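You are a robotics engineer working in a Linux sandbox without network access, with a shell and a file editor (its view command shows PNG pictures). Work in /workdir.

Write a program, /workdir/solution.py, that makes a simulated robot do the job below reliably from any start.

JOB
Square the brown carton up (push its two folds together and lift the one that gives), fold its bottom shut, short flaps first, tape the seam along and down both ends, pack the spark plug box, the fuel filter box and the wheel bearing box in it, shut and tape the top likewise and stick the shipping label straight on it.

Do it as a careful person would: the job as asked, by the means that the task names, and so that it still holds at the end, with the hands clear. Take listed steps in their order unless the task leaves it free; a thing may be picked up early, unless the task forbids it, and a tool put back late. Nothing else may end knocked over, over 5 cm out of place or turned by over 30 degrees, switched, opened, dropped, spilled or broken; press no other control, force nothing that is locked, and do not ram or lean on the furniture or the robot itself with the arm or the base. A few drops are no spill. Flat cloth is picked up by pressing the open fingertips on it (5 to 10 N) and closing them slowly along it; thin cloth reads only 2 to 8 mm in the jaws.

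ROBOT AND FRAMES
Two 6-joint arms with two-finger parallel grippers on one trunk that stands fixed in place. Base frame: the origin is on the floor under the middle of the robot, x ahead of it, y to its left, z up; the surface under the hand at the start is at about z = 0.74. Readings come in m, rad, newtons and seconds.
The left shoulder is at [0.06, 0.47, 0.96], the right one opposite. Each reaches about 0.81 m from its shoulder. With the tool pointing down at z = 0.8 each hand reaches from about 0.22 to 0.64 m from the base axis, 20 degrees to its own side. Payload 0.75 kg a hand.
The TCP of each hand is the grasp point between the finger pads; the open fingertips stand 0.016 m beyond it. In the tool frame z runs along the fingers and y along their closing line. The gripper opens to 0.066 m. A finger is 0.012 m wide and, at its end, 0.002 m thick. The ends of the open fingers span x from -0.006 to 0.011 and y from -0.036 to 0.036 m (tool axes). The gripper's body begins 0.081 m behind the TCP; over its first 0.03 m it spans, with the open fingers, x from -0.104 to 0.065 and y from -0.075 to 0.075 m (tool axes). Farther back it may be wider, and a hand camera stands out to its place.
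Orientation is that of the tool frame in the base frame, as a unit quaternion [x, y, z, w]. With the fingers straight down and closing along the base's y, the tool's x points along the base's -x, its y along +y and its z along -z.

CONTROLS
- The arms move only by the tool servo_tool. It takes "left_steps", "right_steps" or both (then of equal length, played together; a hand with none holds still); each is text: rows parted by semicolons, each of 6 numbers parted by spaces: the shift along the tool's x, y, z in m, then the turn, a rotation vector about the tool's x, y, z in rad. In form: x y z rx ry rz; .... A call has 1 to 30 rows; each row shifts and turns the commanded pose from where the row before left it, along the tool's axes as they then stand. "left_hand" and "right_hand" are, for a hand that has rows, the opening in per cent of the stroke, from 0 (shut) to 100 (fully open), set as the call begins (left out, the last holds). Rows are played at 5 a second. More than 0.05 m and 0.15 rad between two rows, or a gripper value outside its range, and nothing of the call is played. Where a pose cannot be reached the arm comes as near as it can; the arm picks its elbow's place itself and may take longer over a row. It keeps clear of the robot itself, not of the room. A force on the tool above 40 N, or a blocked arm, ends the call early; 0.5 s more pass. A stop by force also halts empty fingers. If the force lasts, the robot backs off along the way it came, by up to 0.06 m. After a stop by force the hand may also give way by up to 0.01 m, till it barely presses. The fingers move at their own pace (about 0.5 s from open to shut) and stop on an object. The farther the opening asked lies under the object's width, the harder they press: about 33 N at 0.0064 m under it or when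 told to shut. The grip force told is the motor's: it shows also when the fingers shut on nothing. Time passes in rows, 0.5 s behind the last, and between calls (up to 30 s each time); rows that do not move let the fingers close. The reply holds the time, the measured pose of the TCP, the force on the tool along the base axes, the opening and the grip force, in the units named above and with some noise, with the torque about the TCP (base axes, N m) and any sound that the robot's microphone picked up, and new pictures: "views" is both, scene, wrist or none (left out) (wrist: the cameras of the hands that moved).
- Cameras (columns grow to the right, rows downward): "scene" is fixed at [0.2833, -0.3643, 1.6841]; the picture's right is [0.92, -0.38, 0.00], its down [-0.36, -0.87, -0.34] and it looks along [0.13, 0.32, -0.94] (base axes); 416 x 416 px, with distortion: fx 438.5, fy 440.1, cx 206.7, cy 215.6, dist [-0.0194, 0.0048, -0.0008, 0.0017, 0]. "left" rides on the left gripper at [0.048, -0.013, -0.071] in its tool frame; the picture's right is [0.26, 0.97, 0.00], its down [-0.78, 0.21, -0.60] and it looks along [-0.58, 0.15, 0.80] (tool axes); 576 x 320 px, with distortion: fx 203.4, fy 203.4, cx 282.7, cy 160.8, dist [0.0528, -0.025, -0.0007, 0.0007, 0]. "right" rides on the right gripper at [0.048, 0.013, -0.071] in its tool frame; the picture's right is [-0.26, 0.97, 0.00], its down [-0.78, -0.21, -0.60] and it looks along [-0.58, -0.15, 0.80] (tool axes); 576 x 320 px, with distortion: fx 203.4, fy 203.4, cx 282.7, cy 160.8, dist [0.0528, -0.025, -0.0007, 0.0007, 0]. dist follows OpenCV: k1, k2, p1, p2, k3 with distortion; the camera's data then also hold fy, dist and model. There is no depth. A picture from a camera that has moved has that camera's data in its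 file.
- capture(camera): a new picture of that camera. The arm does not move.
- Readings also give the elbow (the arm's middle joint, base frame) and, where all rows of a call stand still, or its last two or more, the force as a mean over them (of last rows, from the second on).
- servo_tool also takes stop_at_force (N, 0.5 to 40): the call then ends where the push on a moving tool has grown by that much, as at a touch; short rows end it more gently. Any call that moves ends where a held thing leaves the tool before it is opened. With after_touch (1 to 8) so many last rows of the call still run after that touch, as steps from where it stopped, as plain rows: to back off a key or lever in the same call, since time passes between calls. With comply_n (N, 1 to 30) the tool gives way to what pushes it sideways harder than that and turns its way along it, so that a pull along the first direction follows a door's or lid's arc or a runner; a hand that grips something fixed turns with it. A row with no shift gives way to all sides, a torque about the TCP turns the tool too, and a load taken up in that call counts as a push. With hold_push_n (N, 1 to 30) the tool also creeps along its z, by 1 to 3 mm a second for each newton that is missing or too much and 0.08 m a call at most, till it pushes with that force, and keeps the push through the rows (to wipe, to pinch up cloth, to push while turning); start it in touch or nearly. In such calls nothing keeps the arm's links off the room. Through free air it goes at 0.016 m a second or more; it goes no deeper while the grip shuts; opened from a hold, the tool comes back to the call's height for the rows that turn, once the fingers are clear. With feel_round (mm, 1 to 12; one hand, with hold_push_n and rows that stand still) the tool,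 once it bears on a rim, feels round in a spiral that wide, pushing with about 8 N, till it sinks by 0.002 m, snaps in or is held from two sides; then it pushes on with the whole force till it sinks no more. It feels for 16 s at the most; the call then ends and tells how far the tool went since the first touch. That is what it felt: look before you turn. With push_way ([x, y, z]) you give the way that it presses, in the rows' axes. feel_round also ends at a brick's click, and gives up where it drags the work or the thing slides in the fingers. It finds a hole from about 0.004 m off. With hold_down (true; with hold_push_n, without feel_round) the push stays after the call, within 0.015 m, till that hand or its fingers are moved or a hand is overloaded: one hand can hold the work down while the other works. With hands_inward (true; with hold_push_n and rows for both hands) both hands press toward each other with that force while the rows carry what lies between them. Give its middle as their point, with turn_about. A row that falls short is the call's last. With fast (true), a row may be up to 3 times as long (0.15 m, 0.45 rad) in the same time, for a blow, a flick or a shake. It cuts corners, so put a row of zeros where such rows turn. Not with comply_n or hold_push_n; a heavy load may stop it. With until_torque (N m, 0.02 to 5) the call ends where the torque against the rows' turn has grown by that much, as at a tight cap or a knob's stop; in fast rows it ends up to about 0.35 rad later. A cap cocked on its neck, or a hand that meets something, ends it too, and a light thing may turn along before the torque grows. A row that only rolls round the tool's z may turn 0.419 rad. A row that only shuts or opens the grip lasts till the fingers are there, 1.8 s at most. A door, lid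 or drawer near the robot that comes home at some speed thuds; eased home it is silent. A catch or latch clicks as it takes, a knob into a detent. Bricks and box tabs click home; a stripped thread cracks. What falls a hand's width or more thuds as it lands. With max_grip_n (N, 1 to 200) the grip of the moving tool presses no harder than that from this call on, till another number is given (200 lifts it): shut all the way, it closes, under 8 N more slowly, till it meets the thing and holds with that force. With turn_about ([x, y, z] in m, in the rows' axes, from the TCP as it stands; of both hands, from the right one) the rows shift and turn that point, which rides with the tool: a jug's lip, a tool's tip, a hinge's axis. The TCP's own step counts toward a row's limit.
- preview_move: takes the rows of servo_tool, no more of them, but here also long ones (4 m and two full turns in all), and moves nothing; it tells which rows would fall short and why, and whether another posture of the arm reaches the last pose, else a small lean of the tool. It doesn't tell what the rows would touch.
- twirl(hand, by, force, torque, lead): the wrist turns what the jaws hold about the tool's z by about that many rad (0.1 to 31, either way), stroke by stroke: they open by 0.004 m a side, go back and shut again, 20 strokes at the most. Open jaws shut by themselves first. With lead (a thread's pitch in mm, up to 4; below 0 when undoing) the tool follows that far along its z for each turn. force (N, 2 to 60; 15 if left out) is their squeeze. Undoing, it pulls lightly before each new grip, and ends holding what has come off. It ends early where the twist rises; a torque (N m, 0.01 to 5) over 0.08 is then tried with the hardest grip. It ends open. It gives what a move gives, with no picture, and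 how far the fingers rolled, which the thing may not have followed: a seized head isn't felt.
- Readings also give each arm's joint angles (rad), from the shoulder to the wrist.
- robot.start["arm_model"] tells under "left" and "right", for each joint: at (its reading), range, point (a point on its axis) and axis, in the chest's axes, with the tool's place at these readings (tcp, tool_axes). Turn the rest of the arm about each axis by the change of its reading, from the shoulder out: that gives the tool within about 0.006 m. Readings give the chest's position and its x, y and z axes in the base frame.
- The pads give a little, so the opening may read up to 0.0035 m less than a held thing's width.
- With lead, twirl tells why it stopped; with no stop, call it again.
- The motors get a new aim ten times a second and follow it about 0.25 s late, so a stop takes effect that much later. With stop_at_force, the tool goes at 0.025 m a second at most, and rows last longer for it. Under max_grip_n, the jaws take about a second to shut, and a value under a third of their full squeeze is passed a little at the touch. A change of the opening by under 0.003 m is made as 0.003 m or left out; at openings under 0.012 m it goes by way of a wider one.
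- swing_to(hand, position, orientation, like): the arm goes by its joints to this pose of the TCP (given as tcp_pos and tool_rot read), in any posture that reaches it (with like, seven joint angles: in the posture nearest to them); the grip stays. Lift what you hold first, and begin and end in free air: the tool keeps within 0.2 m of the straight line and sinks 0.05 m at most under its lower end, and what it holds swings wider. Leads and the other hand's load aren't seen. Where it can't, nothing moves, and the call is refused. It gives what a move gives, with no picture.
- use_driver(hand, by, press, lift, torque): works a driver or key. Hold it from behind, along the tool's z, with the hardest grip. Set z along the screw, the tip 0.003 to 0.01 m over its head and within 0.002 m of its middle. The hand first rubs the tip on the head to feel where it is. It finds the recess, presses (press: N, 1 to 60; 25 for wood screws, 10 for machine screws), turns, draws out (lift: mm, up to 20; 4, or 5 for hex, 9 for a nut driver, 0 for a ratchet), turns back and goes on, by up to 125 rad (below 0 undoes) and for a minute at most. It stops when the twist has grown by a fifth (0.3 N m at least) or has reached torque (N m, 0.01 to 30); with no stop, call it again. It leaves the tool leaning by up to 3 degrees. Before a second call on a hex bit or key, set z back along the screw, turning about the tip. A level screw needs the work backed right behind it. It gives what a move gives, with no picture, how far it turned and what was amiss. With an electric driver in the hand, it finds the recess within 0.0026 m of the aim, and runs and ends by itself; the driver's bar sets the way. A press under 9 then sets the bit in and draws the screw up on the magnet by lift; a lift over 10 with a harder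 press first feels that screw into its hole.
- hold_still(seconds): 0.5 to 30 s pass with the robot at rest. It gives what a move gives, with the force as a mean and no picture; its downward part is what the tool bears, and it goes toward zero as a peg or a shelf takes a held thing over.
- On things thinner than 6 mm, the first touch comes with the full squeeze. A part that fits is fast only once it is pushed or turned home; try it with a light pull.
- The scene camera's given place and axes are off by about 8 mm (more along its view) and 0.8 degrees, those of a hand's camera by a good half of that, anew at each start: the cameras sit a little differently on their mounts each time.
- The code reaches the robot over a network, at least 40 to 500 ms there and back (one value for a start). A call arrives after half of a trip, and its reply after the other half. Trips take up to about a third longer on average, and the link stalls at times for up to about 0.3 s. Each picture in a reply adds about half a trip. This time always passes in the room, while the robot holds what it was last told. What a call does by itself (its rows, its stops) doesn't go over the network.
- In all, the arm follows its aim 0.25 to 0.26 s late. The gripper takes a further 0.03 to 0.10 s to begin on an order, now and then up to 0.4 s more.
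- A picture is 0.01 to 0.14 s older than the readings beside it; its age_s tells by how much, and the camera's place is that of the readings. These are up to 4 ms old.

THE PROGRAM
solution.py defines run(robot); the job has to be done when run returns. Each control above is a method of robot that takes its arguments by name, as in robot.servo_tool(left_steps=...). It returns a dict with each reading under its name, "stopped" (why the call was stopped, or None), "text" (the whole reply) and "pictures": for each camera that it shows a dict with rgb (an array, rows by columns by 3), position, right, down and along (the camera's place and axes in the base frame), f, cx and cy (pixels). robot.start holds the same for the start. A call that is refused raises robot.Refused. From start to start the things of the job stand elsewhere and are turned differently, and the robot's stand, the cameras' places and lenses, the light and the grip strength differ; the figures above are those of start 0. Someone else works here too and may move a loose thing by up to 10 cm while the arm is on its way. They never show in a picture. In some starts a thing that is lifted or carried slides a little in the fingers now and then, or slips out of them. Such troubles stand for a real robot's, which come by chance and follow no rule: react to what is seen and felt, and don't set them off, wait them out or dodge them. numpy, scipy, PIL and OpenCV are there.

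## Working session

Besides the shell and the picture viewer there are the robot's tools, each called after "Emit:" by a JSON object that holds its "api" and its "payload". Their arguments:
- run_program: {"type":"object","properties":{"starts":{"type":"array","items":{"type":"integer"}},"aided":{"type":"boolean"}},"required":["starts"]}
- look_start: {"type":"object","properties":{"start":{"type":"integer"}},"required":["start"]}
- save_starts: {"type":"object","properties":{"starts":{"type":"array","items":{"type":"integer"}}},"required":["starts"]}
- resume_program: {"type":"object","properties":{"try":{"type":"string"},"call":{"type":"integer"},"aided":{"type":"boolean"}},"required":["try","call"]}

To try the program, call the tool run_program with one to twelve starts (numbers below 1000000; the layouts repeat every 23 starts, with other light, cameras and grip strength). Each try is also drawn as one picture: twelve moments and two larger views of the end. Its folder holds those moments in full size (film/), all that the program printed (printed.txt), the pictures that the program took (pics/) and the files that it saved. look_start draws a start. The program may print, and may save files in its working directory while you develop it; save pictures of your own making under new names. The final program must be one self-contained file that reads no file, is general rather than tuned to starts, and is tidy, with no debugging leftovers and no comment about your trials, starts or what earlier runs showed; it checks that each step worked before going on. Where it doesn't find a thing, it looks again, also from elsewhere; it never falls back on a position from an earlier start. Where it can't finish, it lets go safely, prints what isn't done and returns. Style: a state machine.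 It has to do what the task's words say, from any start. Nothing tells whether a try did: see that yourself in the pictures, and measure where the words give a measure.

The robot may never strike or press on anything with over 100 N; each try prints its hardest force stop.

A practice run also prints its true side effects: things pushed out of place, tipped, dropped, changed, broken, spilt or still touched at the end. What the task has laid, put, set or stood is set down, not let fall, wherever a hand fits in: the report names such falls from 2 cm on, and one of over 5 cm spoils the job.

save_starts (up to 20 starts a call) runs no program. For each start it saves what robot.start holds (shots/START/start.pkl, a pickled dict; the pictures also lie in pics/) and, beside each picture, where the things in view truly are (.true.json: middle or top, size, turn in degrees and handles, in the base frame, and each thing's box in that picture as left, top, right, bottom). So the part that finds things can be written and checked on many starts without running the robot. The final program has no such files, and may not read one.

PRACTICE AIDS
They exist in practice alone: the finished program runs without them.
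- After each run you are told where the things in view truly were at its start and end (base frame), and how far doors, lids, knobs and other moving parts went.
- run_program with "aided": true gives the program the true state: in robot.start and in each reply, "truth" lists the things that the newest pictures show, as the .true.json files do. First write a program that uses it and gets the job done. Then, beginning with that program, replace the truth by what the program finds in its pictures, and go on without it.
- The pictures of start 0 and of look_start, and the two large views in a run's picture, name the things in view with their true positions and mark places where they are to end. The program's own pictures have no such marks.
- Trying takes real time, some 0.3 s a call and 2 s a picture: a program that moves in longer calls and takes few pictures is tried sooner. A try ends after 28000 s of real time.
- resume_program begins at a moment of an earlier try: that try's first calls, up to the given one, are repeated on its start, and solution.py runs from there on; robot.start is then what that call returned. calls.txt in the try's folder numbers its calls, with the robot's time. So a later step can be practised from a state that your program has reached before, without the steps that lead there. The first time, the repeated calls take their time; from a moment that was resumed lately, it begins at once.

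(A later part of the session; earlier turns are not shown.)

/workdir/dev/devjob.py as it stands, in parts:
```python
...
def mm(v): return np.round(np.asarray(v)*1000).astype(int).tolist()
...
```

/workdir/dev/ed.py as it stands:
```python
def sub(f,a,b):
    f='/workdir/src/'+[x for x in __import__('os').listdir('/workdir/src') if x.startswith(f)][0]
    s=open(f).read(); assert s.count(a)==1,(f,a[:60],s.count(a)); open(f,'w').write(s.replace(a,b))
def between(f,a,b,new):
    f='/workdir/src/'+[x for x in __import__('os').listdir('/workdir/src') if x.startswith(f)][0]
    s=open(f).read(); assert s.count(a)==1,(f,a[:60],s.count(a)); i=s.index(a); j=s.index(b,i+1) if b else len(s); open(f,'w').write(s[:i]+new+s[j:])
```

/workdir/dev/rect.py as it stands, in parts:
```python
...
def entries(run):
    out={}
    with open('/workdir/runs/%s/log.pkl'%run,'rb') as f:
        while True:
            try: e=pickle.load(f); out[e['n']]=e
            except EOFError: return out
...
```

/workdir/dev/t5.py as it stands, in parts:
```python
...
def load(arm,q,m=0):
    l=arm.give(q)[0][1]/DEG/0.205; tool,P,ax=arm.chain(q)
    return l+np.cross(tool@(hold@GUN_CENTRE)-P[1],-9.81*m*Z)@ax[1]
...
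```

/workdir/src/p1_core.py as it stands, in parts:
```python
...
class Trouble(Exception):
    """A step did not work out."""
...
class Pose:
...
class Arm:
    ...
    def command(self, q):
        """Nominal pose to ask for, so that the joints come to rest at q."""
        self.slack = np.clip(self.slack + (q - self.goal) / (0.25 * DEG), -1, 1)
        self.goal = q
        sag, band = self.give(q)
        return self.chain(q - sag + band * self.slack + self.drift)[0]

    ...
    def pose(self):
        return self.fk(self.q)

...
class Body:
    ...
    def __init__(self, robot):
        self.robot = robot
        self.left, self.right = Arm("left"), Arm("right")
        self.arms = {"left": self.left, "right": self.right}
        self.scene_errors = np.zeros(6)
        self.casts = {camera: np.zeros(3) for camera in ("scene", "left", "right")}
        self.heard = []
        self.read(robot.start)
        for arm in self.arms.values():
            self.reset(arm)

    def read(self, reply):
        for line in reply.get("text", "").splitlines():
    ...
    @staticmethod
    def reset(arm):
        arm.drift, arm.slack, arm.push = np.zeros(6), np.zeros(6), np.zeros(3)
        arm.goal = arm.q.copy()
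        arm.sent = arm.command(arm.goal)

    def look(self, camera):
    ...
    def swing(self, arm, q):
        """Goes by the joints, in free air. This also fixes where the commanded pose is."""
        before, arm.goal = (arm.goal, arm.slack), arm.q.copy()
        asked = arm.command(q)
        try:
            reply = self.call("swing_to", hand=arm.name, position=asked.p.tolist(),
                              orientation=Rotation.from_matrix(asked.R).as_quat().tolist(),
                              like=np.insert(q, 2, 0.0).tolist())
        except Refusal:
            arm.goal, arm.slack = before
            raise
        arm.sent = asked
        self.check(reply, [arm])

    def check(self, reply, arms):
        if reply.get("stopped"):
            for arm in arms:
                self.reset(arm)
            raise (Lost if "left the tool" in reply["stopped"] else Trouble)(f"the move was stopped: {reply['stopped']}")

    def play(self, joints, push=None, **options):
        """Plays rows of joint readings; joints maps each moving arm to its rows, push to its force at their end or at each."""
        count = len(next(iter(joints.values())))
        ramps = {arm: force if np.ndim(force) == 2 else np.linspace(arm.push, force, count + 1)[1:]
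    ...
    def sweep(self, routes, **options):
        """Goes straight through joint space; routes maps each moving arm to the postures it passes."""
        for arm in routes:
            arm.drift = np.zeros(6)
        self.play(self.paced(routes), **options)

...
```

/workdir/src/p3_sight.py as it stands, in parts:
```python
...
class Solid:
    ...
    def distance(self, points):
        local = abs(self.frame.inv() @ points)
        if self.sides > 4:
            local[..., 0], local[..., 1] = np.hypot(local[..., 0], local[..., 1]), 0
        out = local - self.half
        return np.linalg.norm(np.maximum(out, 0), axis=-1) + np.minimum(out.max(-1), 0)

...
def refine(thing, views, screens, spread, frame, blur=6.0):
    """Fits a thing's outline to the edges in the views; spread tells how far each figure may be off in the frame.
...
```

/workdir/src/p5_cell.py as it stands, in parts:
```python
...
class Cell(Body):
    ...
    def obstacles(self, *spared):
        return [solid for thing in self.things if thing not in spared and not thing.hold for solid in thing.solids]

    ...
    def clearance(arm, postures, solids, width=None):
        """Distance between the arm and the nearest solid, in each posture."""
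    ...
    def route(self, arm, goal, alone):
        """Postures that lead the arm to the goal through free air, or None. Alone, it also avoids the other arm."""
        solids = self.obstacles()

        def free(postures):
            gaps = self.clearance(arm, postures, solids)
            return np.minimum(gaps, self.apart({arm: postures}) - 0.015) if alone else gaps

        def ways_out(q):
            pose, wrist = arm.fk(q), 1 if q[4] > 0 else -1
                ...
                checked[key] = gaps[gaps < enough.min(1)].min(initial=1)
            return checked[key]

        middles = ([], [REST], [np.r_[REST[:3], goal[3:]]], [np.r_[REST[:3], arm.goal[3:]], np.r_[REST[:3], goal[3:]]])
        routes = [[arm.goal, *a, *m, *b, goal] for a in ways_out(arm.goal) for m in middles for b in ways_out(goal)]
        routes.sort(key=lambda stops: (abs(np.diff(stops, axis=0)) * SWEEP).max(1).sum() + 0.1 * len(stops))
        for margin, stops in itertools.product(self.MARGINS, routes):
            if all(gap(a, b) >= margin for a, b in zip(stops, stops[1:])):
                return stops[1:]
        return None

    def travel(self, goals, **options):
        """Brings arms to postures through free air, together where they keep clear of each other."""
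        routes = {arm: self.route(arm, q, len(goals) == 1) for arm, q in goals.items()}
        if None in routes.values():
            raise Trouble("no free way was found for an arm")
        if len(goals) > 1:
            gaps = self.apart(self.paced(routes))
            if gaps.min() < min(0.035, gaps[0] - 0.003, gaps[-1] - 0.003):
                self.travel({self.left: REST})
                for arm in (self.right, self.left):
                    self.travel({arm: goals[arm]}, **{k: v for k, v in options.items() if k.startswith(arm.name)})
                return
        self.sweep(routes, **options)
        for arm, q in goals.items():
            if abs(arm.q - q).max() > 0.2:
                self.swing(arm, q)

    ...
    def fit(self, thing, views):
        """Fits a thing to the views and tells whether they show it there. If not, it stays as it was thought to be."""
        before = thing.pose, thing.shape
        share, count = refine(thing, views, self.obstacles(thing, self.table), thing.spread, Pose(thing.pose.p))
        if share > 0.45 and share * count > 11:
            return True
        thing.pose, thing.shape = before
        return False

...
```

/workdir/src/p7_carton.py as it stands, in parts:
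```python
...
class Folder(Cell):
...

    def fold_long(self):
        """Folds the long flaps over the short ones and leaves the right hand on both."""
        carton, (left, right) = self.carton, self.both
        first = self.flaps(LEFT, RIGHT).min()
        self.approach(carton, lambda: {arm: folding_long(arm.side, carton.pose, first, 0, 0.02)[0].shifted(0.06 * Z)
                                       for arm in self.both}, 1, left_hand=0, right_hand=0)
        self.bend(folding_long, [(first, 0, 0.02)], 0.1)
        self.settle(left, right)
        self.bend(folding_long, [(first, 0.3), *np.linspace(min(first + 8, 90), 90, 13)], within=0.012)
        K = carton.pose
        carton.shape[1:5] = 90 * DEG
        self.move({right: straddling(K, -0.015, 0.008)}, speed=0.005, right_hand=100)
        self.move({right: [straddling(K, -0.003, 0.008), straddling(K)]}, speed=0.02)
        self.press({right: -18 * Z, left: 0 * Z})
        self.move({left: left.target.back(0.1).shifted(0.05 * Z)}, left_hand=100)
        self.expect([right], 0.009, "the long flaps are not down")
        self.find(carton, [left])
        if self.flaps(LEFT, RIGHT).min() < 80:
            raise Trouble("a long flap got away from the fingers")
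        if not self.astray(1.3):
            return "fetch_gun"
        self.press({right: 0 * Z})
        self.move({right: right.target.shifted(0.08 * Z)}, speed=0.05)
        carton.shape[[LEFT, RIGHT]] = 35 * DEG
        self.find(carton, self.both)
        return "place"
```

```bash
cd /workdir/dev; cat > t80.py <<'E'
from rect import *
E=entries('120_start92')
for n in list(range(193,198))+list(range(208,222)):
    e=E[n]
    if 'right_tcp_pos' in e: print(n,e['call'],[k for k in e['kw'] if 'steps' in k],e['right_tcp_pos'],e['right_ft_force'],e['left_tcp_pos'],e['left_grip_width'],e.get('stopped'))
E
python3 t80.py; sed -n 1,40p rect.py
```

```text
193 servo_tool ['left_steps'] [0.4005, 0.0386, 0.9319] [1.2, 0.8, 19.0] [0.3741, 0.1436, 1.059] 0.066 None
194 servo_tool ['left_steps'] [0.4003, 0.039, 0.9319] [0.4, 1.4, 19.6] [0.309, 0.2234, 1.0364] 0.066 None
197 hold_still [] [0.4002, 0.039, 0.9318] [0.0, 0.7, 19.7] [0.3083, 0.2241, 1.036] 0.066 None
208 servo_tool ['left_steps'] [0.3995, 0.039, 0.9316] [0.5, 0.9, 19.1] [0.4422, 0.3087, 0.7776] 0.0232 None
209 hold_still [] [0.3995, 0.039, 0.9316] [-0.2, -0.2, 18.8] [0.4423, 0.3086, 0.7776] 0.0232 None
211 servo_tool ['left_steps'] [0.3995, 0.0398, 0.9323] [-0.1, 1.0, 2.4] [0.4412, 0.3303, 0.815] 0.0 stopped in row 8 (left hand): the held thing left the tool; the commanded pose is now the measured one
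215 servo_tool ['left_steps'] [0.3997, 0.0399, 0.9333] [0.8, 0.8, 3.1] [0.4413, 0.3303, 0.8151] 0.0 None
216 servo_tool ['left_steps'] [0.3998, 0.04, 0.9338] [1.5, 1.9, 2.6] [0.4409, 0.3305, 0.8146] 0.012 None
217 servo_tool ['left_steps'] [0.3996, 0.0404, 0.9347] [0.7, 1.8, 3.3] [0.4393, 0.3532, 0.9162] 0.012 None
218 servo_tool ['left_steps'] [0.4, 0.0404, 0.9358] [0.8, 2.4, 3.3] [0.4956, 0.3333, 0.855] 0.012 None
221 servo_tool ['left_steps'] [0.4002, 0.0404, 0.9364] [2.2, 1.7, 3.6] [0.4367, 0.3244, 0.8425] 0.046 None
"""rect.py RUN_startN ckfile call... : rectified near wall | top | far wall per picture -> v/a.png"""
import sys; sys.path.insert(0,'/workdir/dev')
from devjob import *
def entries(run):
    out={}
    with open('/workdir/runs/%s/log.pkl'%run,'rb') as f:
        while True:
            try: e=pickle.load(f); out[e['n']]=e
            except EOFError: return out
def view_of(j,run,e):
    (c,p),=e['pics'].items(); p=dict(p); p['rgb']=cv2.imread('/workdir/runs/%s/%s'%(run,p['file']))[...,::-1]
    j.read(e); v=View(p,j.arms.get(c),j.casts[c]); v.pose=v.placed(j.scene_errors if v.arm is None else v.arm.errors); return v
def unfold(v,K,what='rgb'):
    s,y=np.meshgrid(np.arange(-0.22,0.22,0.001),np.arange(0.085,-0.085,-0.001))
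    e=END+SHEET; P=np.stack([np.clip(s,-e,e),y,LID-np.maximum(abs(s)-e,0)],-1)
    uv=v.project(K@P).reshape(*s.shape,2); im=pick(np.ascontiguousarray(v.rgb),uv)
    eye=K.inv()@v.pose.p
    im[(s<-e)&(eye[0]>-e)|(s>e)&(eye[0]<e)]=0
    im[:8,(np.arange(440)+3)%10==0]=255
    return im
if __name__=='__main__':
    run=sys.argv[1]; j,n=pickle.load(open(glob.glob('/workdir/runs/%s/ck_%s*'%(run,sys.argv[2]))[0],'rb')); E=entries(run)
    ims=[unfold(view_of(j,run,E[int(c)]),j.carton.pose) for c in sys.argv[3:]]
    cv2.imwrite('/workdir/v/a.png',cv2.resize(np.vstack(ims)[...,::-1],None,fx=1.6,fy=1.6))
```

```bash
cd /workdir; grep -v "stops so" runs/120_start106/log.txt | sed -n '/== fold_long top/,$p' | cut -c1-170 | sed -E 's/, /,/g' | head -14; echo; for r in 120_start108 116_start87; do grep -v "stops so" runs/$r/log.txt | sed -n '/== fold_short top/,$p' | cut -c1-170 | sed -E 's/, /,/g' | head -16; echo; done
```

```text
== fold_long top call 393 t613
 402 fit carton ok v3 0.82/371 d1,0.0 [345,17,792] h21.5 [2,89,84,-63,-63] TRUE [349,20,792] h21.8 s2.0 Bb90 Bt-64 Fb90 Ft-64 Lt88 Rb90 Rt86
 413 fit carton ok v2 0.79/242 d7,0.9 [342,23,792] h22.4 [2,89,89,88,86] TRUE [346,27,792] h22.3 s1.9 Bt90 Ft90 Lt90 Rt90
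 419 fit carton ok v3 0.88/511 d1,0.3 [342,25,792] h22.7 [2,92,88,46,43] TRUE [345,28,792] h22.7 s1.9 Bb90 Bt43 Ft44 Lb90 Lt88 Rt88
== place top call 420 t648
 426 fit carton ok v3 0.87/302 d1,0.0 [341,24,792] h22.7 [3,92,87,43,43] TRUE [345,28,792] h22.7 s1.9 Bb90 Bt43 Fb90 Ft44 Lb90 Lt88 Rt88
 437 fit carton ok v3 0.77/567 d1,0.4 [423,63,792] h42.9 [2,86,88,43,42] TRUE [426,68,792] h42.5 s2.0 Bb90 Bt42 Ft43 Lb90 Lt88 Rt88
== place top call 438 t674
== fold_long top call 438 t674
 447 fit carton ok v3 0.77/332 d1,0.1 [423,65,792] h43.0 [1,88,86,44,42] TRUE [426,68,792] h42.5 s2.0 Bb90 Bt42 Ft43 Lb90 Lt88 Rt88
 459 fit carton ok v2 0.82/391 d1,0.0 [424,65,792] h43.0 [1,90,88,77,88] TRUE [427,68,792] h42.6 s2.1 Bt90 Ft90 Lt90 Rt90
TROUBLE fold_long top call 459 a long flap got away from the fingers ['p7_carton.py",line 312,in fold_long']
TRUE [427,68,792] h42.6 s2.1 Bt90 Ft90 Lt90 Rt90
== find_carton top call 468 t715

== fold_short top call 431 t592
 438 fit carton ok v3 0.82/276 d1,0.0 [344,16,792] h22.4 [2,2,-2,-64,-63] TRUE [342,16,792] h21.8 s2.0 Bt-64 Fb90 Ft-64 Lb90 Rb90
 451 fit carton ok v3 0.87/387 d2,0.4 [343,17,792] h22.8 [2,87,87,-63,-62] TRUE [341,18,792] h22.7 s1.9 Bb90 Bt-64 Fb90 Ft-64 Lb90 Lt88 Rt86
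== fold_long top call 452 t617
 461 fit carton ok v3 0.87/436 d1,0.4 [342,17,792] h23.3 [2,89,83,-62,-63] TRUE [341,18,792] h22.7 s1.9 Bb90 Bt-64 Fb90 Ft-64 Lt88 Rb90 Rt86
 466 exp a flap does not give: l[0,1,1] F[-4,6,7] r[-4,4,7] F[-6,-6,9]
 473 fit carton ok v2 0.68/247 d20,0.3 [329,32,792] h22.9 [2,89,89,47,87] TRUE [327,33,792] h22.6 s1.3 Bt90 Fb90 Ft38 Lt90 Rb90 Rt90
TROUBLE fold_long top call 473 a long flap got away from the fingers ['p7_carton.py",line 312,in fold_long']
TRUE [327,33,792] h22.6 s1.3 Bt90 Fb90 Ft38 Lt90 Rb90 Rt90
== find_carton top call 482 t653
== place top call 487 t668
 496 fit carton ok v3 0.88/265 d2,0.2 [327,31,792] h23.0 [2,93,98,37,43] TRUE [327,32,792] h22.4 s1.3 Bb90 Bt44 Fb90 Ft38 Lt88 Rb90 Rt88
 507 fit carton ok v3 0.89/571 d3,0.5 [425,66,792] h43.0 [1,87,97,37,44] TRUE [423,66,792] h42.1 s1.3 Bt43 Fb90 Ft38 Lt88 Rb90 Rt88
== place top call 508 t694
== fold_long top call 508 t694
 515 fit carton ok v3 0.78/325 d0,0.2 [425,66,792] h42.8 [1,85,93,38,44] TRUE [423,66,792] h42.1 s1.3 Bb90 Bt43 Fb90 Ft38 Lt88 Rb90 Rt88

== fold_short top call 422 t624
 431 fit carton ok v3 0.79/292 d1,0.2 [343,21,792] h23.3 [2,-3,0,-66,-63] TRUE [340,16,792] h22.9 s2.2 Bb90 Bt-63 Ft-63 Lb90 Rb90
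 445 fit carton ok v3 0.87/451 d1,0.8 [344,22,792] h22.5 [3,89,86,-61,-60] TRUE [340,18,792] h23.2 s1.8 Bt-63 Fb90 Ft-63 Lb90 Lt88 Rt86
== fold_long top call 446 t654
 455 fit carton ok v3 0.86/463 d0,0.1 [343,21,792] h22.6 [3,89,86,-61,-60] TRUE [340,18,792] h23.5 s1.6 Bb90 Bt-63 Fb90 Ft-63 Lt88 Rb90 Rt86
 467 fit carton ok v2 0.64/332 d20,1.2 [332,38,792] h23.8 [3,88,89,55,88] TRUE [330,34,792] h23.9 s1.8 Bt90 Fb90 Ft40 Lt90 Rb90 Rt90
TROUBLE fold_long top call 467 a long flap got away from the fingers ['p7_carton.py",line 310,in fold_long']
TRUE [330,34,792] h23.9 s1.8 Bt90 Fb90 Ft40 Lt90 Rb90 Rt90
== find_carton top call 476 t693
== place top call 481 t698
 487 fit carton ok v3 0.74/324 d3,0.3 [329,38,792] h24.6 [2,92,83,41,47] TRUE [329,34,792] h24.0 s1.4 Bb90 Bt44 Fb90 Ft40 Lt88 Rb90 Rt88
 498 fit carton ok v3 0.85/559 d4,0.2 [425,67,792] h42.7 [1,88,86,38,46] TRUE [422,64,792] h42.1 s1.6 Bt44 Fb90 Ft40 Lt88 Rb90 Rt88
== place top call 499 t723
== fold_long top call 499 t723
 508 fit carton ok v3 0.79/351 d1,0.4 [425,67,792] h42.3 [1,87,92,40,45] TRUE [422,64,792] h41.9 s1.8 Bb90 Bt44 Fb90 Ft40 Lt88 Rb90 Rt88
 519 fit carton ok v2 0.76/390 d1,0.5 [425,68,792] h42.8 [1,90,89,91,91] TRUE [420,64,792] h42.5 s1.5 Bt90 Ft90 Lt90 Rt90
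```

```bash
cd /workdir; for r in 116 120; do for d in runs/${r}_start*; do echo -n "$(basename $d): "; grep -v "stops so" $d/log.txt | awk '/^== /{st=$2" "$3} st=="fold_long top" && / fit carton .* v2 /{print}' | sed -E 's/, /,/g; s/.* (d[0-9]+),([0-9.]+) .* (\[[-0-9,]*\]) TRUE.* s([-0-9.]+) (.*)/\1 \3 s\4/' | tr '\n' '|'; echo; done; done
```

```text
116_start70: 
116_start72: d0 [1,91,90,89,89] s0.3|d1 [0,90,88,89,91] s0.3|
116_start74: d3 [2,91,89,84,89] s1.4|d2 [1,91,89,90,84] s1.6|
116_start76: d2 [1,90,89,84,86] s1.4|d3 [0,90,89,91,92] s1.4|
116_start80: d3 [2,90,89,85,87] s1.3|d8 [0,90,90,92,92] s1.7|
116_start82: 
116_start87: d20 [3,88,89,55,88] s1.8|d1 [1,90,89,91,91] s1.5|
116_start89: d4 [1,90,90,86,88] s1.6|d2 [1,90,90,89,90] s1.3|
120_start100: d3 [1,90,89,87,89] s0.6|d2 [0,90,89,90,90] s0.6|
120_start101: d3 [1,90,90,86,86] s1.0|d2 [1,90,89,88,87] s1.3|
120_start102: d1 [2,90,89,88,88] s1.7|d1 [1,90,89,90,91] s1.3|
120_start104: d4 [2,91,90,86,88] s1.1|d2 [0,91,89,91,91] s1.0|
120_start106: d7 [2,89,89,88,86] s1.9|d1 [1,90,88,77,88] s2.1|d2 [1,90,88,76,88] s1.5|d0 [1,90,90,75,88] s1.9|
120_start107: d4 [1,89,90,85,87] s1.8|d1 [1,90,92,88,89] s2.0|
120_start108: d20 [2,89,89,47,87] s1.3|d0 [1,90,90,88,88] s1.3|
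120_start109: d2 [2,90,90,81,86] s1.9|d1 [1,90,89,88,90] s1.8|
120_start92: d13 [1,90,88,82,83] s1.8|d4 [2,90,90,86,86] s1.6|
120_start94: d1 [2,91,90,87,88] s1.6|d0 [1,91,89,90,89] s2.2|
120_start96: d5 [2,91,91,90,90] s1.9|d2 [1,90,91,90,91] s1.9|
120_start98: d6 [3,91,89,82,88] s2.7|d3 [1,90,89,89,89] s2.2|d0 [1,90,89,101,79] s2.2|d1 [2,90,89,100,81] s2.5|
```

```bash
cd /workdir; grep -v "stops so" runs/120_start104/log.txt | sed -n '/== check_seam bottom/,/== turn_to_top/p' | cut -c1-220 | sed -E 's/, /,/g' | head -20; cd dev; cat > t80.py <<'E'
from rect import *
E=entries('120_start104')
ns=[n for n,e in E.items() if e.get('stopped')]
for n in range(ns[0]-3,ns[0]+1):
    e=E[n]
    if 'right_tcp_pos' in e: print(n,e['call'],[k for k in e['kw'] if 'steps' in k],e['left_tcp_pos'],e['left_ft_force'],e['left_joint angles'],np.round(e['arms']['left']['goal'],3),e['left_elbow'],e.get('stopped'))
E
python3 t80.py; grep -h -E "stopped" ../runs/1[01]*/log.txt ../runs/120*/log.txt | grep -E "^  #" | cut -c1-150 | sed -E 's/#[0-9]+ //; s/row [0-9]+/row N/' | sort | uniq -c | sort -rn | head
```

```text
== check_seam bottom call 291 t425
 295 fit carton ok v3 0.69/595 d2,0.3 [376,36,865] h35.2 [-3,91,90,90,92] TRUE [378,37,866] h34.3 s0.9 Bb90 Fb90 Lb90 Rb90
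  tape l ....############# legs ['####################------------']
  tape r #############.... legs ['###################-------------']
== lay_down bottom call 296 t430
  #298 stopped (left hand): the force on the tool passed its limit at 46 N (the readings are from after the stop); the commanded pose is now the measured one
TROUBLE lay_down bottom call 298 the move was stopped: stopped (left hand): the force on the tool passed its limit at 46 N (the readings are from after the stop); the commanded pose is now the measured one ['p7_carton.py
TRUE [372,56,875] h34.8 s1.1 Bb90 Fb90 Lb90 Rb90 rise0/-9
== find_carton bottom call 306 t447
== lay_down bottom call 312 t456
 322 fit carton ok v3 0.67/353 d1,1.4 [392,21,865] h35.0 [-2,92,86,77,62] TRUE [395,23,866] h34.6 s1.0 Bb90 Fb90 Ft4 Lb90 Rb90
 334 fit carton ok v3 0.78/575 d4,1.8 [426,26,854] h-1.7 [-1,92,86,77,62] TRUE [428,26,853] h-1.9 s1.2 Bb90 Fb90 Ft4 rise-88/0
== turn_to_top bottom call 335 t486
296 hold_still [] [0.4868, 0.209, 1.0088] [-8.9, 2.6, -1.4] [0.265, 0.415, 0.0, 1.353, -2.349, -1.377, 0.272] [ 0.266  0.413  1.36  -2.349 -1.372  0.273] [0.229, 0.4242, 1.2101] None
297 servo_tool ['left_steps', 'right_steps'] [0.3873, 0.0821, 1.0624] [9.0, -3.8, -1.7] [0.503, 0.262, 0.0, 1.845, -1.435, -1.166, 0.084] [ 0.872  0.363  2.59  -0.009 -1.178 -0.229] [0.1791, 0.4051, 1.234] None
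298 swing_to [] [0.3258, 0.1344, 0.9309] [-0.3, 0.1, 2.5] [0.89, 0.304, 0.0, 2.562, -0.023, -1.25, -0.141] [ 0.872  0.363  2.59  -0.009 -1.178 -0.229] [0.152, 0.3558, 1.2291] stopped (left hand): the force on the tool passed its limit at 46 N (the readings are from after the stop); the commanded pose is now the measured one
      4   stopped in row N (left hand): the force on the tool passed its limit at 40 N (the readings are from after the stop); the commanded pose is now
      3   stopped in row N (right hand): the held thing left the tool; the commanded pose is now the measured one
      1   stopped in row N (right hand): the force on the tool passed its limit at 46 N (the readings are from after the stop); the commanded pose is now
      1   stopped in row N (left hand): the held thing left the tool; the commanded pose is now the measured one
      1   stopped in row N (left hand): the force on the tool passed its limit at 40 N (the readings are from after the stop); the commanded pose is now t
      1   stopped in row N (left hand): the arm was blocked (arm near the robot's body); the commanded pose is now the measured one
      1   stopped (left hand): the force on the tool passed its limit at 46 N (the readings are from after the stop); the commanded pose is now the measu
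```

```bash
cd /workdir; grep -E "^  #29[78]" runs/120_start104/log.txt | cut -c1-400; cd dev; cat > t80.py <<'E'
from rect import *
E=entries('120_start104')
e=E[297]; print([l for l in e['text'].split('\n') if not l.startswith(('truth','left_','right_','chest'))][:6]); print(E[296]['clock'],e['clock'],e['kw']['left_steps'].count(';')+1)
print(E[296]['right_joint angles'],e['right_joint angles'],np.round(e['arms']['right']['goal'],3),e['right_tcp_pos'])
# how often does a sweep end far from its goal?
import glob
for run in sorted(glob.glob('../runs/1[012][0-9]_start*')):
    run=run.split('/')[-1]
    try: E=entries(run)
    except Exception: continue
    for n,e in E.items():
        if e['call']=='servo_tool' and 'arms' in e and not e.get('stopped'):
            for h in ('left','right'):
                d=abs(np.delete(e[h+'_joint angles'],2)-e['arms'][h]['goal']).max()
                nxt=E.get(n+1,{})
                if d>0.2 and nxt.get('call')=='swing_to' and nxt['kw']['hand']==h: print(run,n,h,round(d,2),np.round(np.delete(e[h+'_joint angles'],2),2),np.round(e['arms'][h]['goal'],2),[l[:90] for l in e['text'].split('\n') if not l.startswith(('truth','left_','right_','chest','clock','pictures','taken')) and l.strip()][:1])
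E
python3 t80.py | cut -c1-260
```

```text
  #298 stops so far: 1, the hardest at 46 N
  #298 stopped (left hand): the force on the tool passed its limit at 46 N (the readings are from after the stop); the commanded pose is now the measured one
['clock: 433.0', "right hand out of reach, approached as far as the arm can: row 8 (row 8: the arm can't take that pose from this posture; short by 0.004 m and 0.017 rad)", "left joints allow a turn about the tool's z of: [3.142, -2.967]", "right joints allow 
430.5 433.0 22
[0.62, -0.19, 0.0, 2.466, 1.81, 0.675, -0.476] [0.552, 0.141, 0.0, 2.166, 0.878, 0.009, -0.328] [ 0.44   0.736  1.643 -1.388 -1.21   0.513] [0.4607, -0.2223, 0.913]
102_start7 267 left 0.93 [ 1.08 -0.23  2.32 -0.74  0.43 -0.41] [ 0.97  0.11  1.87  0.18  0.56 -0.31] ["right hand out of reach, approached as far as the arm can: row 8 (row 8: the arm can't tak"]
107_start18 542 left 0.4 [ 0.59 -0.1   2.15  0.48  0.62 -1.43] [ 0.56  0.15  1.93  0.88  0.7  -1.39] ["right hand out of reach, approached as far as the arm can: row 9 (row 9: the arm can't tak"]
107_start4 94 left 0.68 [ 0.88 -0.22  1.98 -0.05  0.8  -0.79] [ 0.91  0.09  1.65  0.05  0.9  -0.12] ["right hand out of reach, approached as far as the arm can: row 11 (row 11: the arm can't t"]
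107_start4 461 left 0.38 [ 0.55 -0.08  2.11  0.56  0.69 -1.57] [ 0.52  0.17  1.9   0.95  0.77 -1.5 ] ["right hand out of reach, approached as far as the arm can: row 9 (row 9: the arm can't tak"]
107_start4 571 left 2.05 [ 0.64  0.02  1.96 -2.02 -0.02  1.14] [ 0.78  0.51  1.4   0.04  0.8  -0.09] ["left hand out of reach, approached as far as the arm can: row 6 (row 6: the arm can't take"]
111_start64 452 left 0.4 [ 0.59 -0.09  2.13  0.48  0.63 -1.41] [ 0.56  0.15  1.92  0.88  0.71 -1.37] ["right hand out of reach, approached as far as the arm can: row 9 (row 9: the arm can't tak"]
113_start64 334 right 1.94 [ 0.7  -0.13  2.52 -0.74  0.09  3.04] [ 0.55  0.06  2.52  1.2  -0.29  1.47] ['right hand out of reach, approached as far as the arm can: row 15 (row 15: joint 6 at its ']
116_start72 257 left 0.98 [ 1.02 -0.23  2.31 -0.75  0.43 -0.44] [ 0.93  0.12  1.85  0.23  0.61 -0.39] ["right hand out of reach, approached as far as the arm can: row 8 (row 8: the arm can't tak"]
116_start80 454 left 0.4 [ 0.59 -0.11  2.14  0.48  0.6  -1.39] [ 0.56  0.15  1.92  0.88  0.68 -1.34] ["right hand out of reach, approached as far as the arm can: row 9 (row 9: the arm can't tak"]
116_start87 313 left 0.88 [ 1.05 -0.3   2.33 -0.74  0.54 -0.3 ] [ 0.96  0.14  1.84  0.14  0.62 -0.27] ["right hand out of reach, approached as far as the arm can: row 8 (row 8: the arm can't tak"]
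119_start70 559 left 1.01 [ 0.02 -0.45  2.08 -0.46 -1.02  0.22] [ 0.75  0.56  2.67 -0.45 -1.45  0.25] ["right hand out of reach, approached as far as the arm can: row 1 (row 1: the arm can't tak"]
120_start104 116 left 0.7 [ 0.89 -0.25  2.   -0.07  0.75 -0.71] [ 0.92  0.06  1.68  0.04  0.83 -0.01] ["right hand out of reach, approached as far as the arm can: row 10 (row 10: the arm can't t"]
120_start104 297 left 1.43 [ 0.5   0.26  1.84 -1.44 -1.17  0.08] [ 0.87  0.36  2.59 -0.01 -1.18 -0.23] ["right hand out of reach, approached as far as the arm can: row 8 (row 8: the arm can't tak"]
120_start104 307 right 1.7 [0.42 0.78 0.3  0.31 2.11 0.68] [ 0.72 -0.1   1.9   0.26  0.81 -1.02] ['right hand out of reach, approached as far as the arm can: row 11 (row 11: the arm is stre']
120_start104 313 left 1.18 [ 0.79 -0.15  2.29 -0.46  0.06 -0.57] [ 0.89  0.38  2.51  0.03 -1.12 -0.24] ["left hand out of reach, approached as far as the arm can: row 4 (row 4: the arm can't take"]
120_start104 540 left 0.39 [ 0.55 -0.1   2.12  0.56  0.64 -1.48] [ 0.54  0.15  1.92  0.95  0.71 -1.42] ["right hand out of reach, approached as far as the arm can: row 9 (row 9: the arm can't tak"]
120_start107 137 left 0.67 [ 0.87 -0.23  2.    0.    0.77 -0.69] [ 0.89  0.07  1.67  0.11  0.87 -0.03] ["right hand out of reach, approached as far as the arm can: row 11 (row 11: the arm can't t"]
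120_start108 90 left 0.74 [ 0.96 -0.27  2.06 -0.22  0.65 -0.75] [ 0.96  0.07  1.67 -0.    0.82 -0.01] ["right hand out of reach, approached as far as the arm can: row 11 (row 11: the arm can't t"]
120_start92 308 left 1.33 [ 0.8  -0.07  2.33 -1.39 -0.9   1.05] [ 0.95  0.36  2.6  -0.06 -1.23  0.25] ["right hand out of reach, approached as far as the arm can: row 14 (row 14: the arm can't t"]
120_start98 181 left 0.42 [ 0.74 -0.21  2.05  0.35  0.77 -1.21] [ 0.64  0.02  1.84  0.77  0.84 -1.15] ["right hand out of reach, approached as far as the arm can: row 11 (row 11: the arm can't t"]
```

```bash
cd /workdir/dev; cat > t81.py <<'E'
from rect import *
run='120_start104'; E=entries(run)
j,n=pickle.load(open(glob.glob('/workdir/runs/%s/ck_296_lay*'%run)[0],'rb'))
a=np.delete(E[297]['left_joint angles'],2); b=E[297]['arms']['left']['goal']; s=np.delete(E[296]['left_joint angles'],2)
P=np.linspace(a,b,15); print(np.round(j.clearance(j.left,P,j.carton.solids)*1000)); print([mm(j.carton.pose.inv()@j.left.fk(q).p) for q in P[6:]])
print(E[298]['clock']-E[297]['clock'], E[298]['kw'])
j.left.goal=s; print(np.round(j.route(j.left,b,False),2))
for run in ('120_start104','120_start100','120_start101'):
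    E=entries(run); c=0; last={}
    for n,e in E.items():
        if 'arms' in e:
            for h in ('left','right'):
                sg=e['arms'][h]['goal'][4]>0
                c+=last.get(h,sg)!=sg; last[h]=sg
    print(run,c,max(e['kw'][k].count(';')+1 for e in E.values() for k in e['kw'] if k.endswith('steps')))
print(REST)
E
python3 t81.py; grep -n "sweep(" ../src/*.py
```

```text
[75. 68. 61. 53. 41. 29. 20. 19. 20. 17.  7. -2. -1. 11. 30.]
[[-9, 40, 142], [-9, 45, 129], [-9, 51, 115], [-7, 58, 100], [-4, 67, 84], [-1, 79, 68], [4, 92, 51], [9, 107, 34], [15, 125, 18]]
2.8000000000000114 {'hand': 'left', 'position': [0.32338559030339326, 0.15287060717772216, 0.883991141161091], 'orientation': [0.4099432486677124, 0.6571061443822643, -0.20085733678380452, 0.59984529517781], 'like': [0.8716975239081338, 0.3629785021012991, 0.0, 2.5899584415307495, -0.00941276908928055, -1.178201245383, -0.22878422687467218]}
[[ 0.87  0.04  2.59 -0.02 -0.86 -0.22]
 [ 0.87  0.36  2.59 -0.01 -1.18 -0.23]]
120_start104 24 30
120_start100 20 30
120_start101 16 30
[-0.25 -0.55  2.1   0.    1.45 -0.25]
../src/p1_core.py:480:    def sweep(self, routes, **options):
../src/p2_survey.py:220:        body.sweep({arm: q for arm in arms})
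../src/p2_survey.py:223:    body.sweep({arm: REST for arm in arms})
../src/p5_cell.py:111:        self.sweep(routes, **options)
```

```bash
cd /workdir/dev; cat > t80.py <<'E'
from rect import *
import re
for run in sorted(glob.glob('../runs/116_start*')+glob.glob('../runs/120_start*')):
    run=run.split('/')[-1]; E=entries(run)
    st=[(int(m[2]),m[1]) for m in re.finditer(r'== (\w+) \w+ call (\d+)',open('../runs/%s/log.txt'%run).read())]
    for n,e in E.items():
        L=[l for l in e.get('text','').split('\n') if 'out of reach' in l]
        if L:
            d=[round(float(abs(np.delete(e[h+'_joint angles'],2)-e['arms'][h]['goal']).max()),2) for h in ('left','right')]
            rows=max(e['kw'][k].count(';')+1 for k in e['kw'] if k.endswith('steps'))
            print(run[4:],n,[s for c,s in st if c<n][-1],d,rows,'next',E.get(n+1,{}).get('call'),re.sub('hand out of reach, approached as far as the arm can:','',L[0])[:110].replace("the arm can't take that pose from this posture","CANT"))
E
python3 t80.py | cut -c1-170
```

```text
start72 257 splay [0.98, 2.36] 18 next swing_to right  row 8 (row 8: CANT; short by 0.018 m and 0.087 rad)
start80 454 fold_long [0.4, 2.42] 21 next swing_to right  row 9 (row 9: CANT; short by 0.018 m and 0.07 rad)
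start87 313 splay [0.88, 2.35] 18 next swing_to right  row 8 (row 8: CANT; short by 0.014 m and 0.07 rad)
start104 116 splay [0.7, 2.29] 23 next swing_to right  row 10 (row 10: CANT; short by 0.007 m and 0.035 rad)
start104 297 lay_down [1.43, 2.27] 22 next swing_to right  row 8 (row 8: CANT; short by 0.004 m and 0.017 rad)
start104 307 find_carton [0.13, 1.7] 12 next swing_to right  row 11 (row 11: the arm is stretched; short by 0.012 m and 0.105 rad)
start104 313 lay_down [1.18, 1.49] 15 next swing_to left  row 4 (row 4: CANT; short by 0.008 m and 0.087 rad)
start104 540 fold_long [0.39, 2.46] 21 next swing_to right  row 9 (row 9: CANT; short by 0.02 m and 0.087 rad)
start107 137 splay [0.67, 2.27] 24 next swing_to right  row 11 (row 11: CANT; short by 0.014 m and 0.07 rad)
start108 90 splay [0.74, 2.47] 24 next swing_to right  row 11 (row 11: CANT; short by 0.021 m and 0.122 rad)
start92 308 place [1.33, 2.03] 27 next swing_to right  row 14 (row 14: CANT; short by 0.006 m and 0.035 rad)
start98 181 fold_long [0.42, 2.2] 20 next swing_to right  row 11 (row 11: CANT; short by 0.028 m and 0.122 rad)
```

```bash
cd /workdir/dev; cp -r ../src src_bak_120; grep -n "class Trouble" -A 16 ../src/p1_core.py; for r in 10[2-9] 11[0-9]; do grep -l "out of reach" ../runs/${r}_*/log.txt 2>/dev/null; done | wc -l; cat > t80.py <<'E'
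from rect import *
import re
for run in sorted(glob.glob('../runs/10[2-9]_start*')+glob.glob('../runs/11[0-9]_start*')):
    run=run.split('/')[-1]
    try: E=entries(run)
    except Exception: continue
    st=[(int(m[2]),m[1]) for m in re.finditer(r'== (\w+) \w+ call (\d+)',open('../runs/%s/log.txt'%run).read())]
    for n,e in E.items():
        L=[l for l in e.get('text','').split('\n') if 'out of reach' in l]
        if L and 'arms' in e and E.get(n+1,{}).get('call')!='swing_to':
            d=[round(float(abs(np.delete(e[h+'_joint angles'],2)-e['arms'][h]['goal']).max()),2) for h in ('left','right')]
            rows=max(e['kw'][k].count(';')+1 for k in e['kw'] if k.endswith('steps'))
            print(run,n,[s for c,s in st if c<n][-1],d,rows,'next',E.get(n+1,{}).get('call'),re.sub('hand out of reach, approached as far as the arm can:','',L[0])[:110].replace("the arm can't take that pose from this posture","CANT"))
E
python3 t80.py | cut -c1-190
```

```text
23:class Trouble(Exception):
24-    """A step did not work out."""
25-
26-
27-class Lost(Trouble):
28-    """What the fingers held has left them."""
29-
30-
31-class Refusal(Trouble):
32-    """The robot did not take a call, and nothing has moved."""
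33-
34-
35-# ---------------------------------------------------------------- geometry
36-
37-def vec(*a):
38-    return np.array(a, float)
39-
0
102_start14 479 place [0.09, 0.03] 13 next capture left  row 13 (row 13: the arm would meet the robot's body; short by 0.008 m and 0.07 rad)
102_start19 530 place [0.07, 0.05] 7 next servo_tool left  row 3 (row 3: the arm would meet the robot's body; short by 0.005 m and 0.0 rad)
113_start64 324 fetch_box [0.01, 0.3] 7 next capture right  row 5 (row 5: the arm would meet the robot's body; short by 0.005 m and 0.0 rad)
119_start70 558 place [1.03, 1.22] 30 next servo_tool right  row 18 (row 18: CANT; short by 0.005 m and 0.035 rad)
```

```bash
cd /workdir/dev; python3 - <<'E'
from ed import *
sub('p1','''class Refusal(Trouble):''','''class Stuck(Trouble):
    """An arm could not take a pose, and the rows after it were not played."""


class Refusal(Trouble):''')
sub('p1','''        self.check(reply, [arm])

    def check(self, reply, arms):
        if reply.get("stopped"):
            for arm in arms:
                self.reset(arm)
            raise (Lost if "left the tool" in reply["stopped"] else Trouble)(f"the move was stopped: {reply['stopped']}")
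''','''        self.check(reply, [arm])

    def check(self, reply, moved):
        """Raises what ended a move early. A stop takes the force off both arms."""
        if reply.get("stopped"):
            self.reset(self.left, self.right)
            raise (Lost if "left the tool" in reply["stopped"] else Trouble)(f"the move was stopped: {reply['stopped']}")
        if "out of reach" in reply.get("text", ""):
            self.reset(*moved)
            raise Stuck("an arm fell short of its way")
''')
sub('p1','''    def reset(arm):
        arm.drift, arm.slack, arm.push = np.zeros(6), np.zeros(6), np.zeros(3)
        arm.goal = arm.q.copy()
        arm.sent = arm.command(arm.goal)
''','''    def reset(*arms):
        for arm in arms:
            arm.drift, arm.slack, arm.push = np.zeros(6), np.zeros(6), np.zeros(3)
            arm.goal = arm.q.copy()
            arm.sent = arm.command(arm.goal)
''')
sub('p1','''        for arm in self.arms.values():
            self.reset(arm)

    def read''','''        self.reset(self.left, self.right)

    def read''')
sub('p5','''goal through free air, or None. Alone''','''goal through free air. Alone''')
sub('p5','''                return stops[1:]
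        return None
''','''                return stops[1:]
        raise Trouble(f"no free way was found for the {arm.name} arm")
''')
sub('p5','''        if None in routes.values():
            raise Trouble("no free way was found for an arm")
''','')
sub('p5','''        self.sweep(routes, **options)
        for arm, q in goals.items():
            if abs(arm.q - q).max() > 0.2:
                self.swing(arm, q)
''','''        with suppress(Stuck):
            self.sweep(routes, **options)
            if all(abs(arm.q - q).max() < 0.2 for arm, q in goals.items()):
                return
        self.reset(*goals)                        # rows may not get through where a wrist straightens; a swing does
        for arm, q in goals.items():
            for stop in self.route(arm, q, True):
                self.swing(arm, stop)
''')
sub('p5','''        share, count = refine(thing, views, self.obstacles(thing, self.table), thing.spread, Pose(thing.pose.p))
''','''        screens = [solid for solid in self.obstacles(thing, self.table) if solid.distance(thing.pose @ thing.cloud).min() > -0.002]
        share, count = refine(thing, views, screens, thing.spread, Pose(thing.pose.p))
''')
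between('p7','''    def fold_long(self):''',None,'') if False else None
E
grep -n "def fold_long" -A 32 ../src/p7_carton.py | tail -5; cat ed.py; sed -n 205,230p ../src/p2_survey.py; grep -n "reset(" ../src/*.py ../dev/dry*.py
```

```text
315-        self.press({right: 0 * Z})
316-        self.move({right: right.target.shifted(0.08 * Z)}, speed=0.05)
317-        carton.shape[[LEFT, RIGHT]] = 35 * DEG
318-        self.find(carton, self.both)
319-        return "place"
def sub(f,a,b):
    f='/workdir/src/'+[x for x in __import__('os').listdir('/workdir/src') if x.startswith(f)][0]
    s=open(f).read(); assert s.count(a)==1,(f,a[:60],s.count(a)); open(f,'w').write(s.replace(a,b))
def between(f,a,b,new):
    f='/workdir/src/'+[x for x in __import__('os').listdir('/workdir/src') if x.startswith(f)][0]
    s=open(f).read(); assert s.count(a)==1,(f,a[:60],s.count(a)); i=s.index(a); j=s.index(b,i+1) if b else len(s); open(f,'w').write(s[:i]+new+s[j:])
REST = vec(-0.25, -0.55, 2.1, 0.0, 1.45, -0.25)
SURVEY = np.array([[-0.1, -0.62, 2.72, 0.88, 0.62, -2.67], [0.47, 0.66, 1.12, -0.36, 1.72, -2.66],
                   [0.8, 0.15, 1.86, -0.09, 1.02, -2.01], [1.45, -0.12, 2.28, -1.48, 1.39, -1.31],
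                   [0.53, 0.13, 2.0, -0.58, 0.57, -0.91], [0.7, -0.14, 2.55, 1.94, 0.48, -0.6],
                   [0.56, 0.3, 1.58, 0.39, 1.71, -0.1], [0.95, -0.11, 2.12, 0.13, 0.63, 0.89],
                   [0.18, 0.18, 1.89, 1.17, 1.17, 1.93], [0.54, 0.56, 1.17, 0.04, 1.48, 2.02]])


def survey(body):
    """Looks at the table from many sides, calibrates, and returns the slabs and the views."""
    arms = (body.left, body.right)
    for arm in arms:
        body.swing(arm, REST)
    views = [body.look("scene")]
    for q in SURVEY:
        body.sweep({arm: q for arm in arms})
        body.pause(0.5)
        views += [body.look(arm.name) for arm in arms]
    body.sweep({arm: REST for arm in arms})
    for arm in (None, *arms):
        balance([view for view in views if view.arm is arm])
    slabs = make_slabs()
    for _ in range(2):
        guess_slabs(views, slabs)
        shares = calibrate(body, views, slabs)
    return slabs, views, shares
../src/p1_core.py:369:        self.reset(self.left, self.right)
../src/p1_core.py:390:    def reset(*arms):
../src/p1_core.py:420:            self.reset(self.left, self.right)
../src/p1_core.py:423:            self.reset(*moved)
../src/p5_cell.py:113:        self.reset(*goals)                        # rows may not get through where a wrist straightens; a swing does
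../dev/dryjob.py:56:    for h,a in j.arms.items(): a.errors=b.arms[h].errors; a.seat=b.arms[h].seat; a.q=REST.copy(); j.reset(a)
```

```bash
cd /workdir/dev; cat > t82.py <<'E'
from rect import *
import re
out=[]
for run in sorted(glob.glob('../runs/116_start*')+glob.glob('../runs/120_start*')+glob.glob('../runs/108_start34')):
    txt=open(run+'/log.txt').read(); run=run.split('/')[-1]; E=entries(run)
    cks=sorted(glob.glob('../runs/%s/ck_*_return_gun.pkl'%run))
    for m in re.finditer(r' (\d+) roll \[0.125, 0.04, 89.0, -4.0\] T (\[.*?\])',txt):
        n=int(m[1]); ck=[c for c in cks if int(c.split('ck_')[1][:3])>n][0]; j,_=pickle.load(open(ck,'rb'))
        j.read(E[n]); out.append((mm(j.carton.pose.inv()@(j.left.pose@j.gun_hold).p),eval(m[2]),j.end[0],run[9:]))
out.sort(key=lambda x:x[0][2])
print(' '.join('%d/%d%s'%(a[2],b[2],e) for a,b,e,r in out))
print(' '.join('%d/%d%s'%(a[0],b[0],e) for a,b,e,r in out))
E
python3 t82.py
```

```text
39/41b 40/44b 40/43b 40/45b 40/39t 41/47b 41/45t 41/42t 41/43t 41/42t 41/43t 42/44b 42/41b 42/43b 42/42b 42/41b 42/37b 42/44t 43/46t 43/45t 43/41b 43/44b 43/45b 43/46b 43/48t 43/42b 43/41t 43/44b 43/41t 43/45t 44/46t 44/48b 44/44t 44/44b 44/44b 45/47b 45/47b 47/52t 47/48b 50/61t 53/55t
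125/129b 125/134b 127/128b 124/132b 125/121t 124/134b 126/127t 126/123t 124/128t 126/124t 127/124t 127/124b 128/123b 124/129b 129/126b 129/126b 130/127b 128/126t 126/130t 126/122t 126/122b 127/128b 126/124b 123/129b 122/128t 126/132b 128/125t 125/126b 128/129t 125/126t 127/126t 124/125b 128/126t 128/129b 128/124b 128/127b 119/120b 122/132t 127/125b 123/124t 120/120t
```

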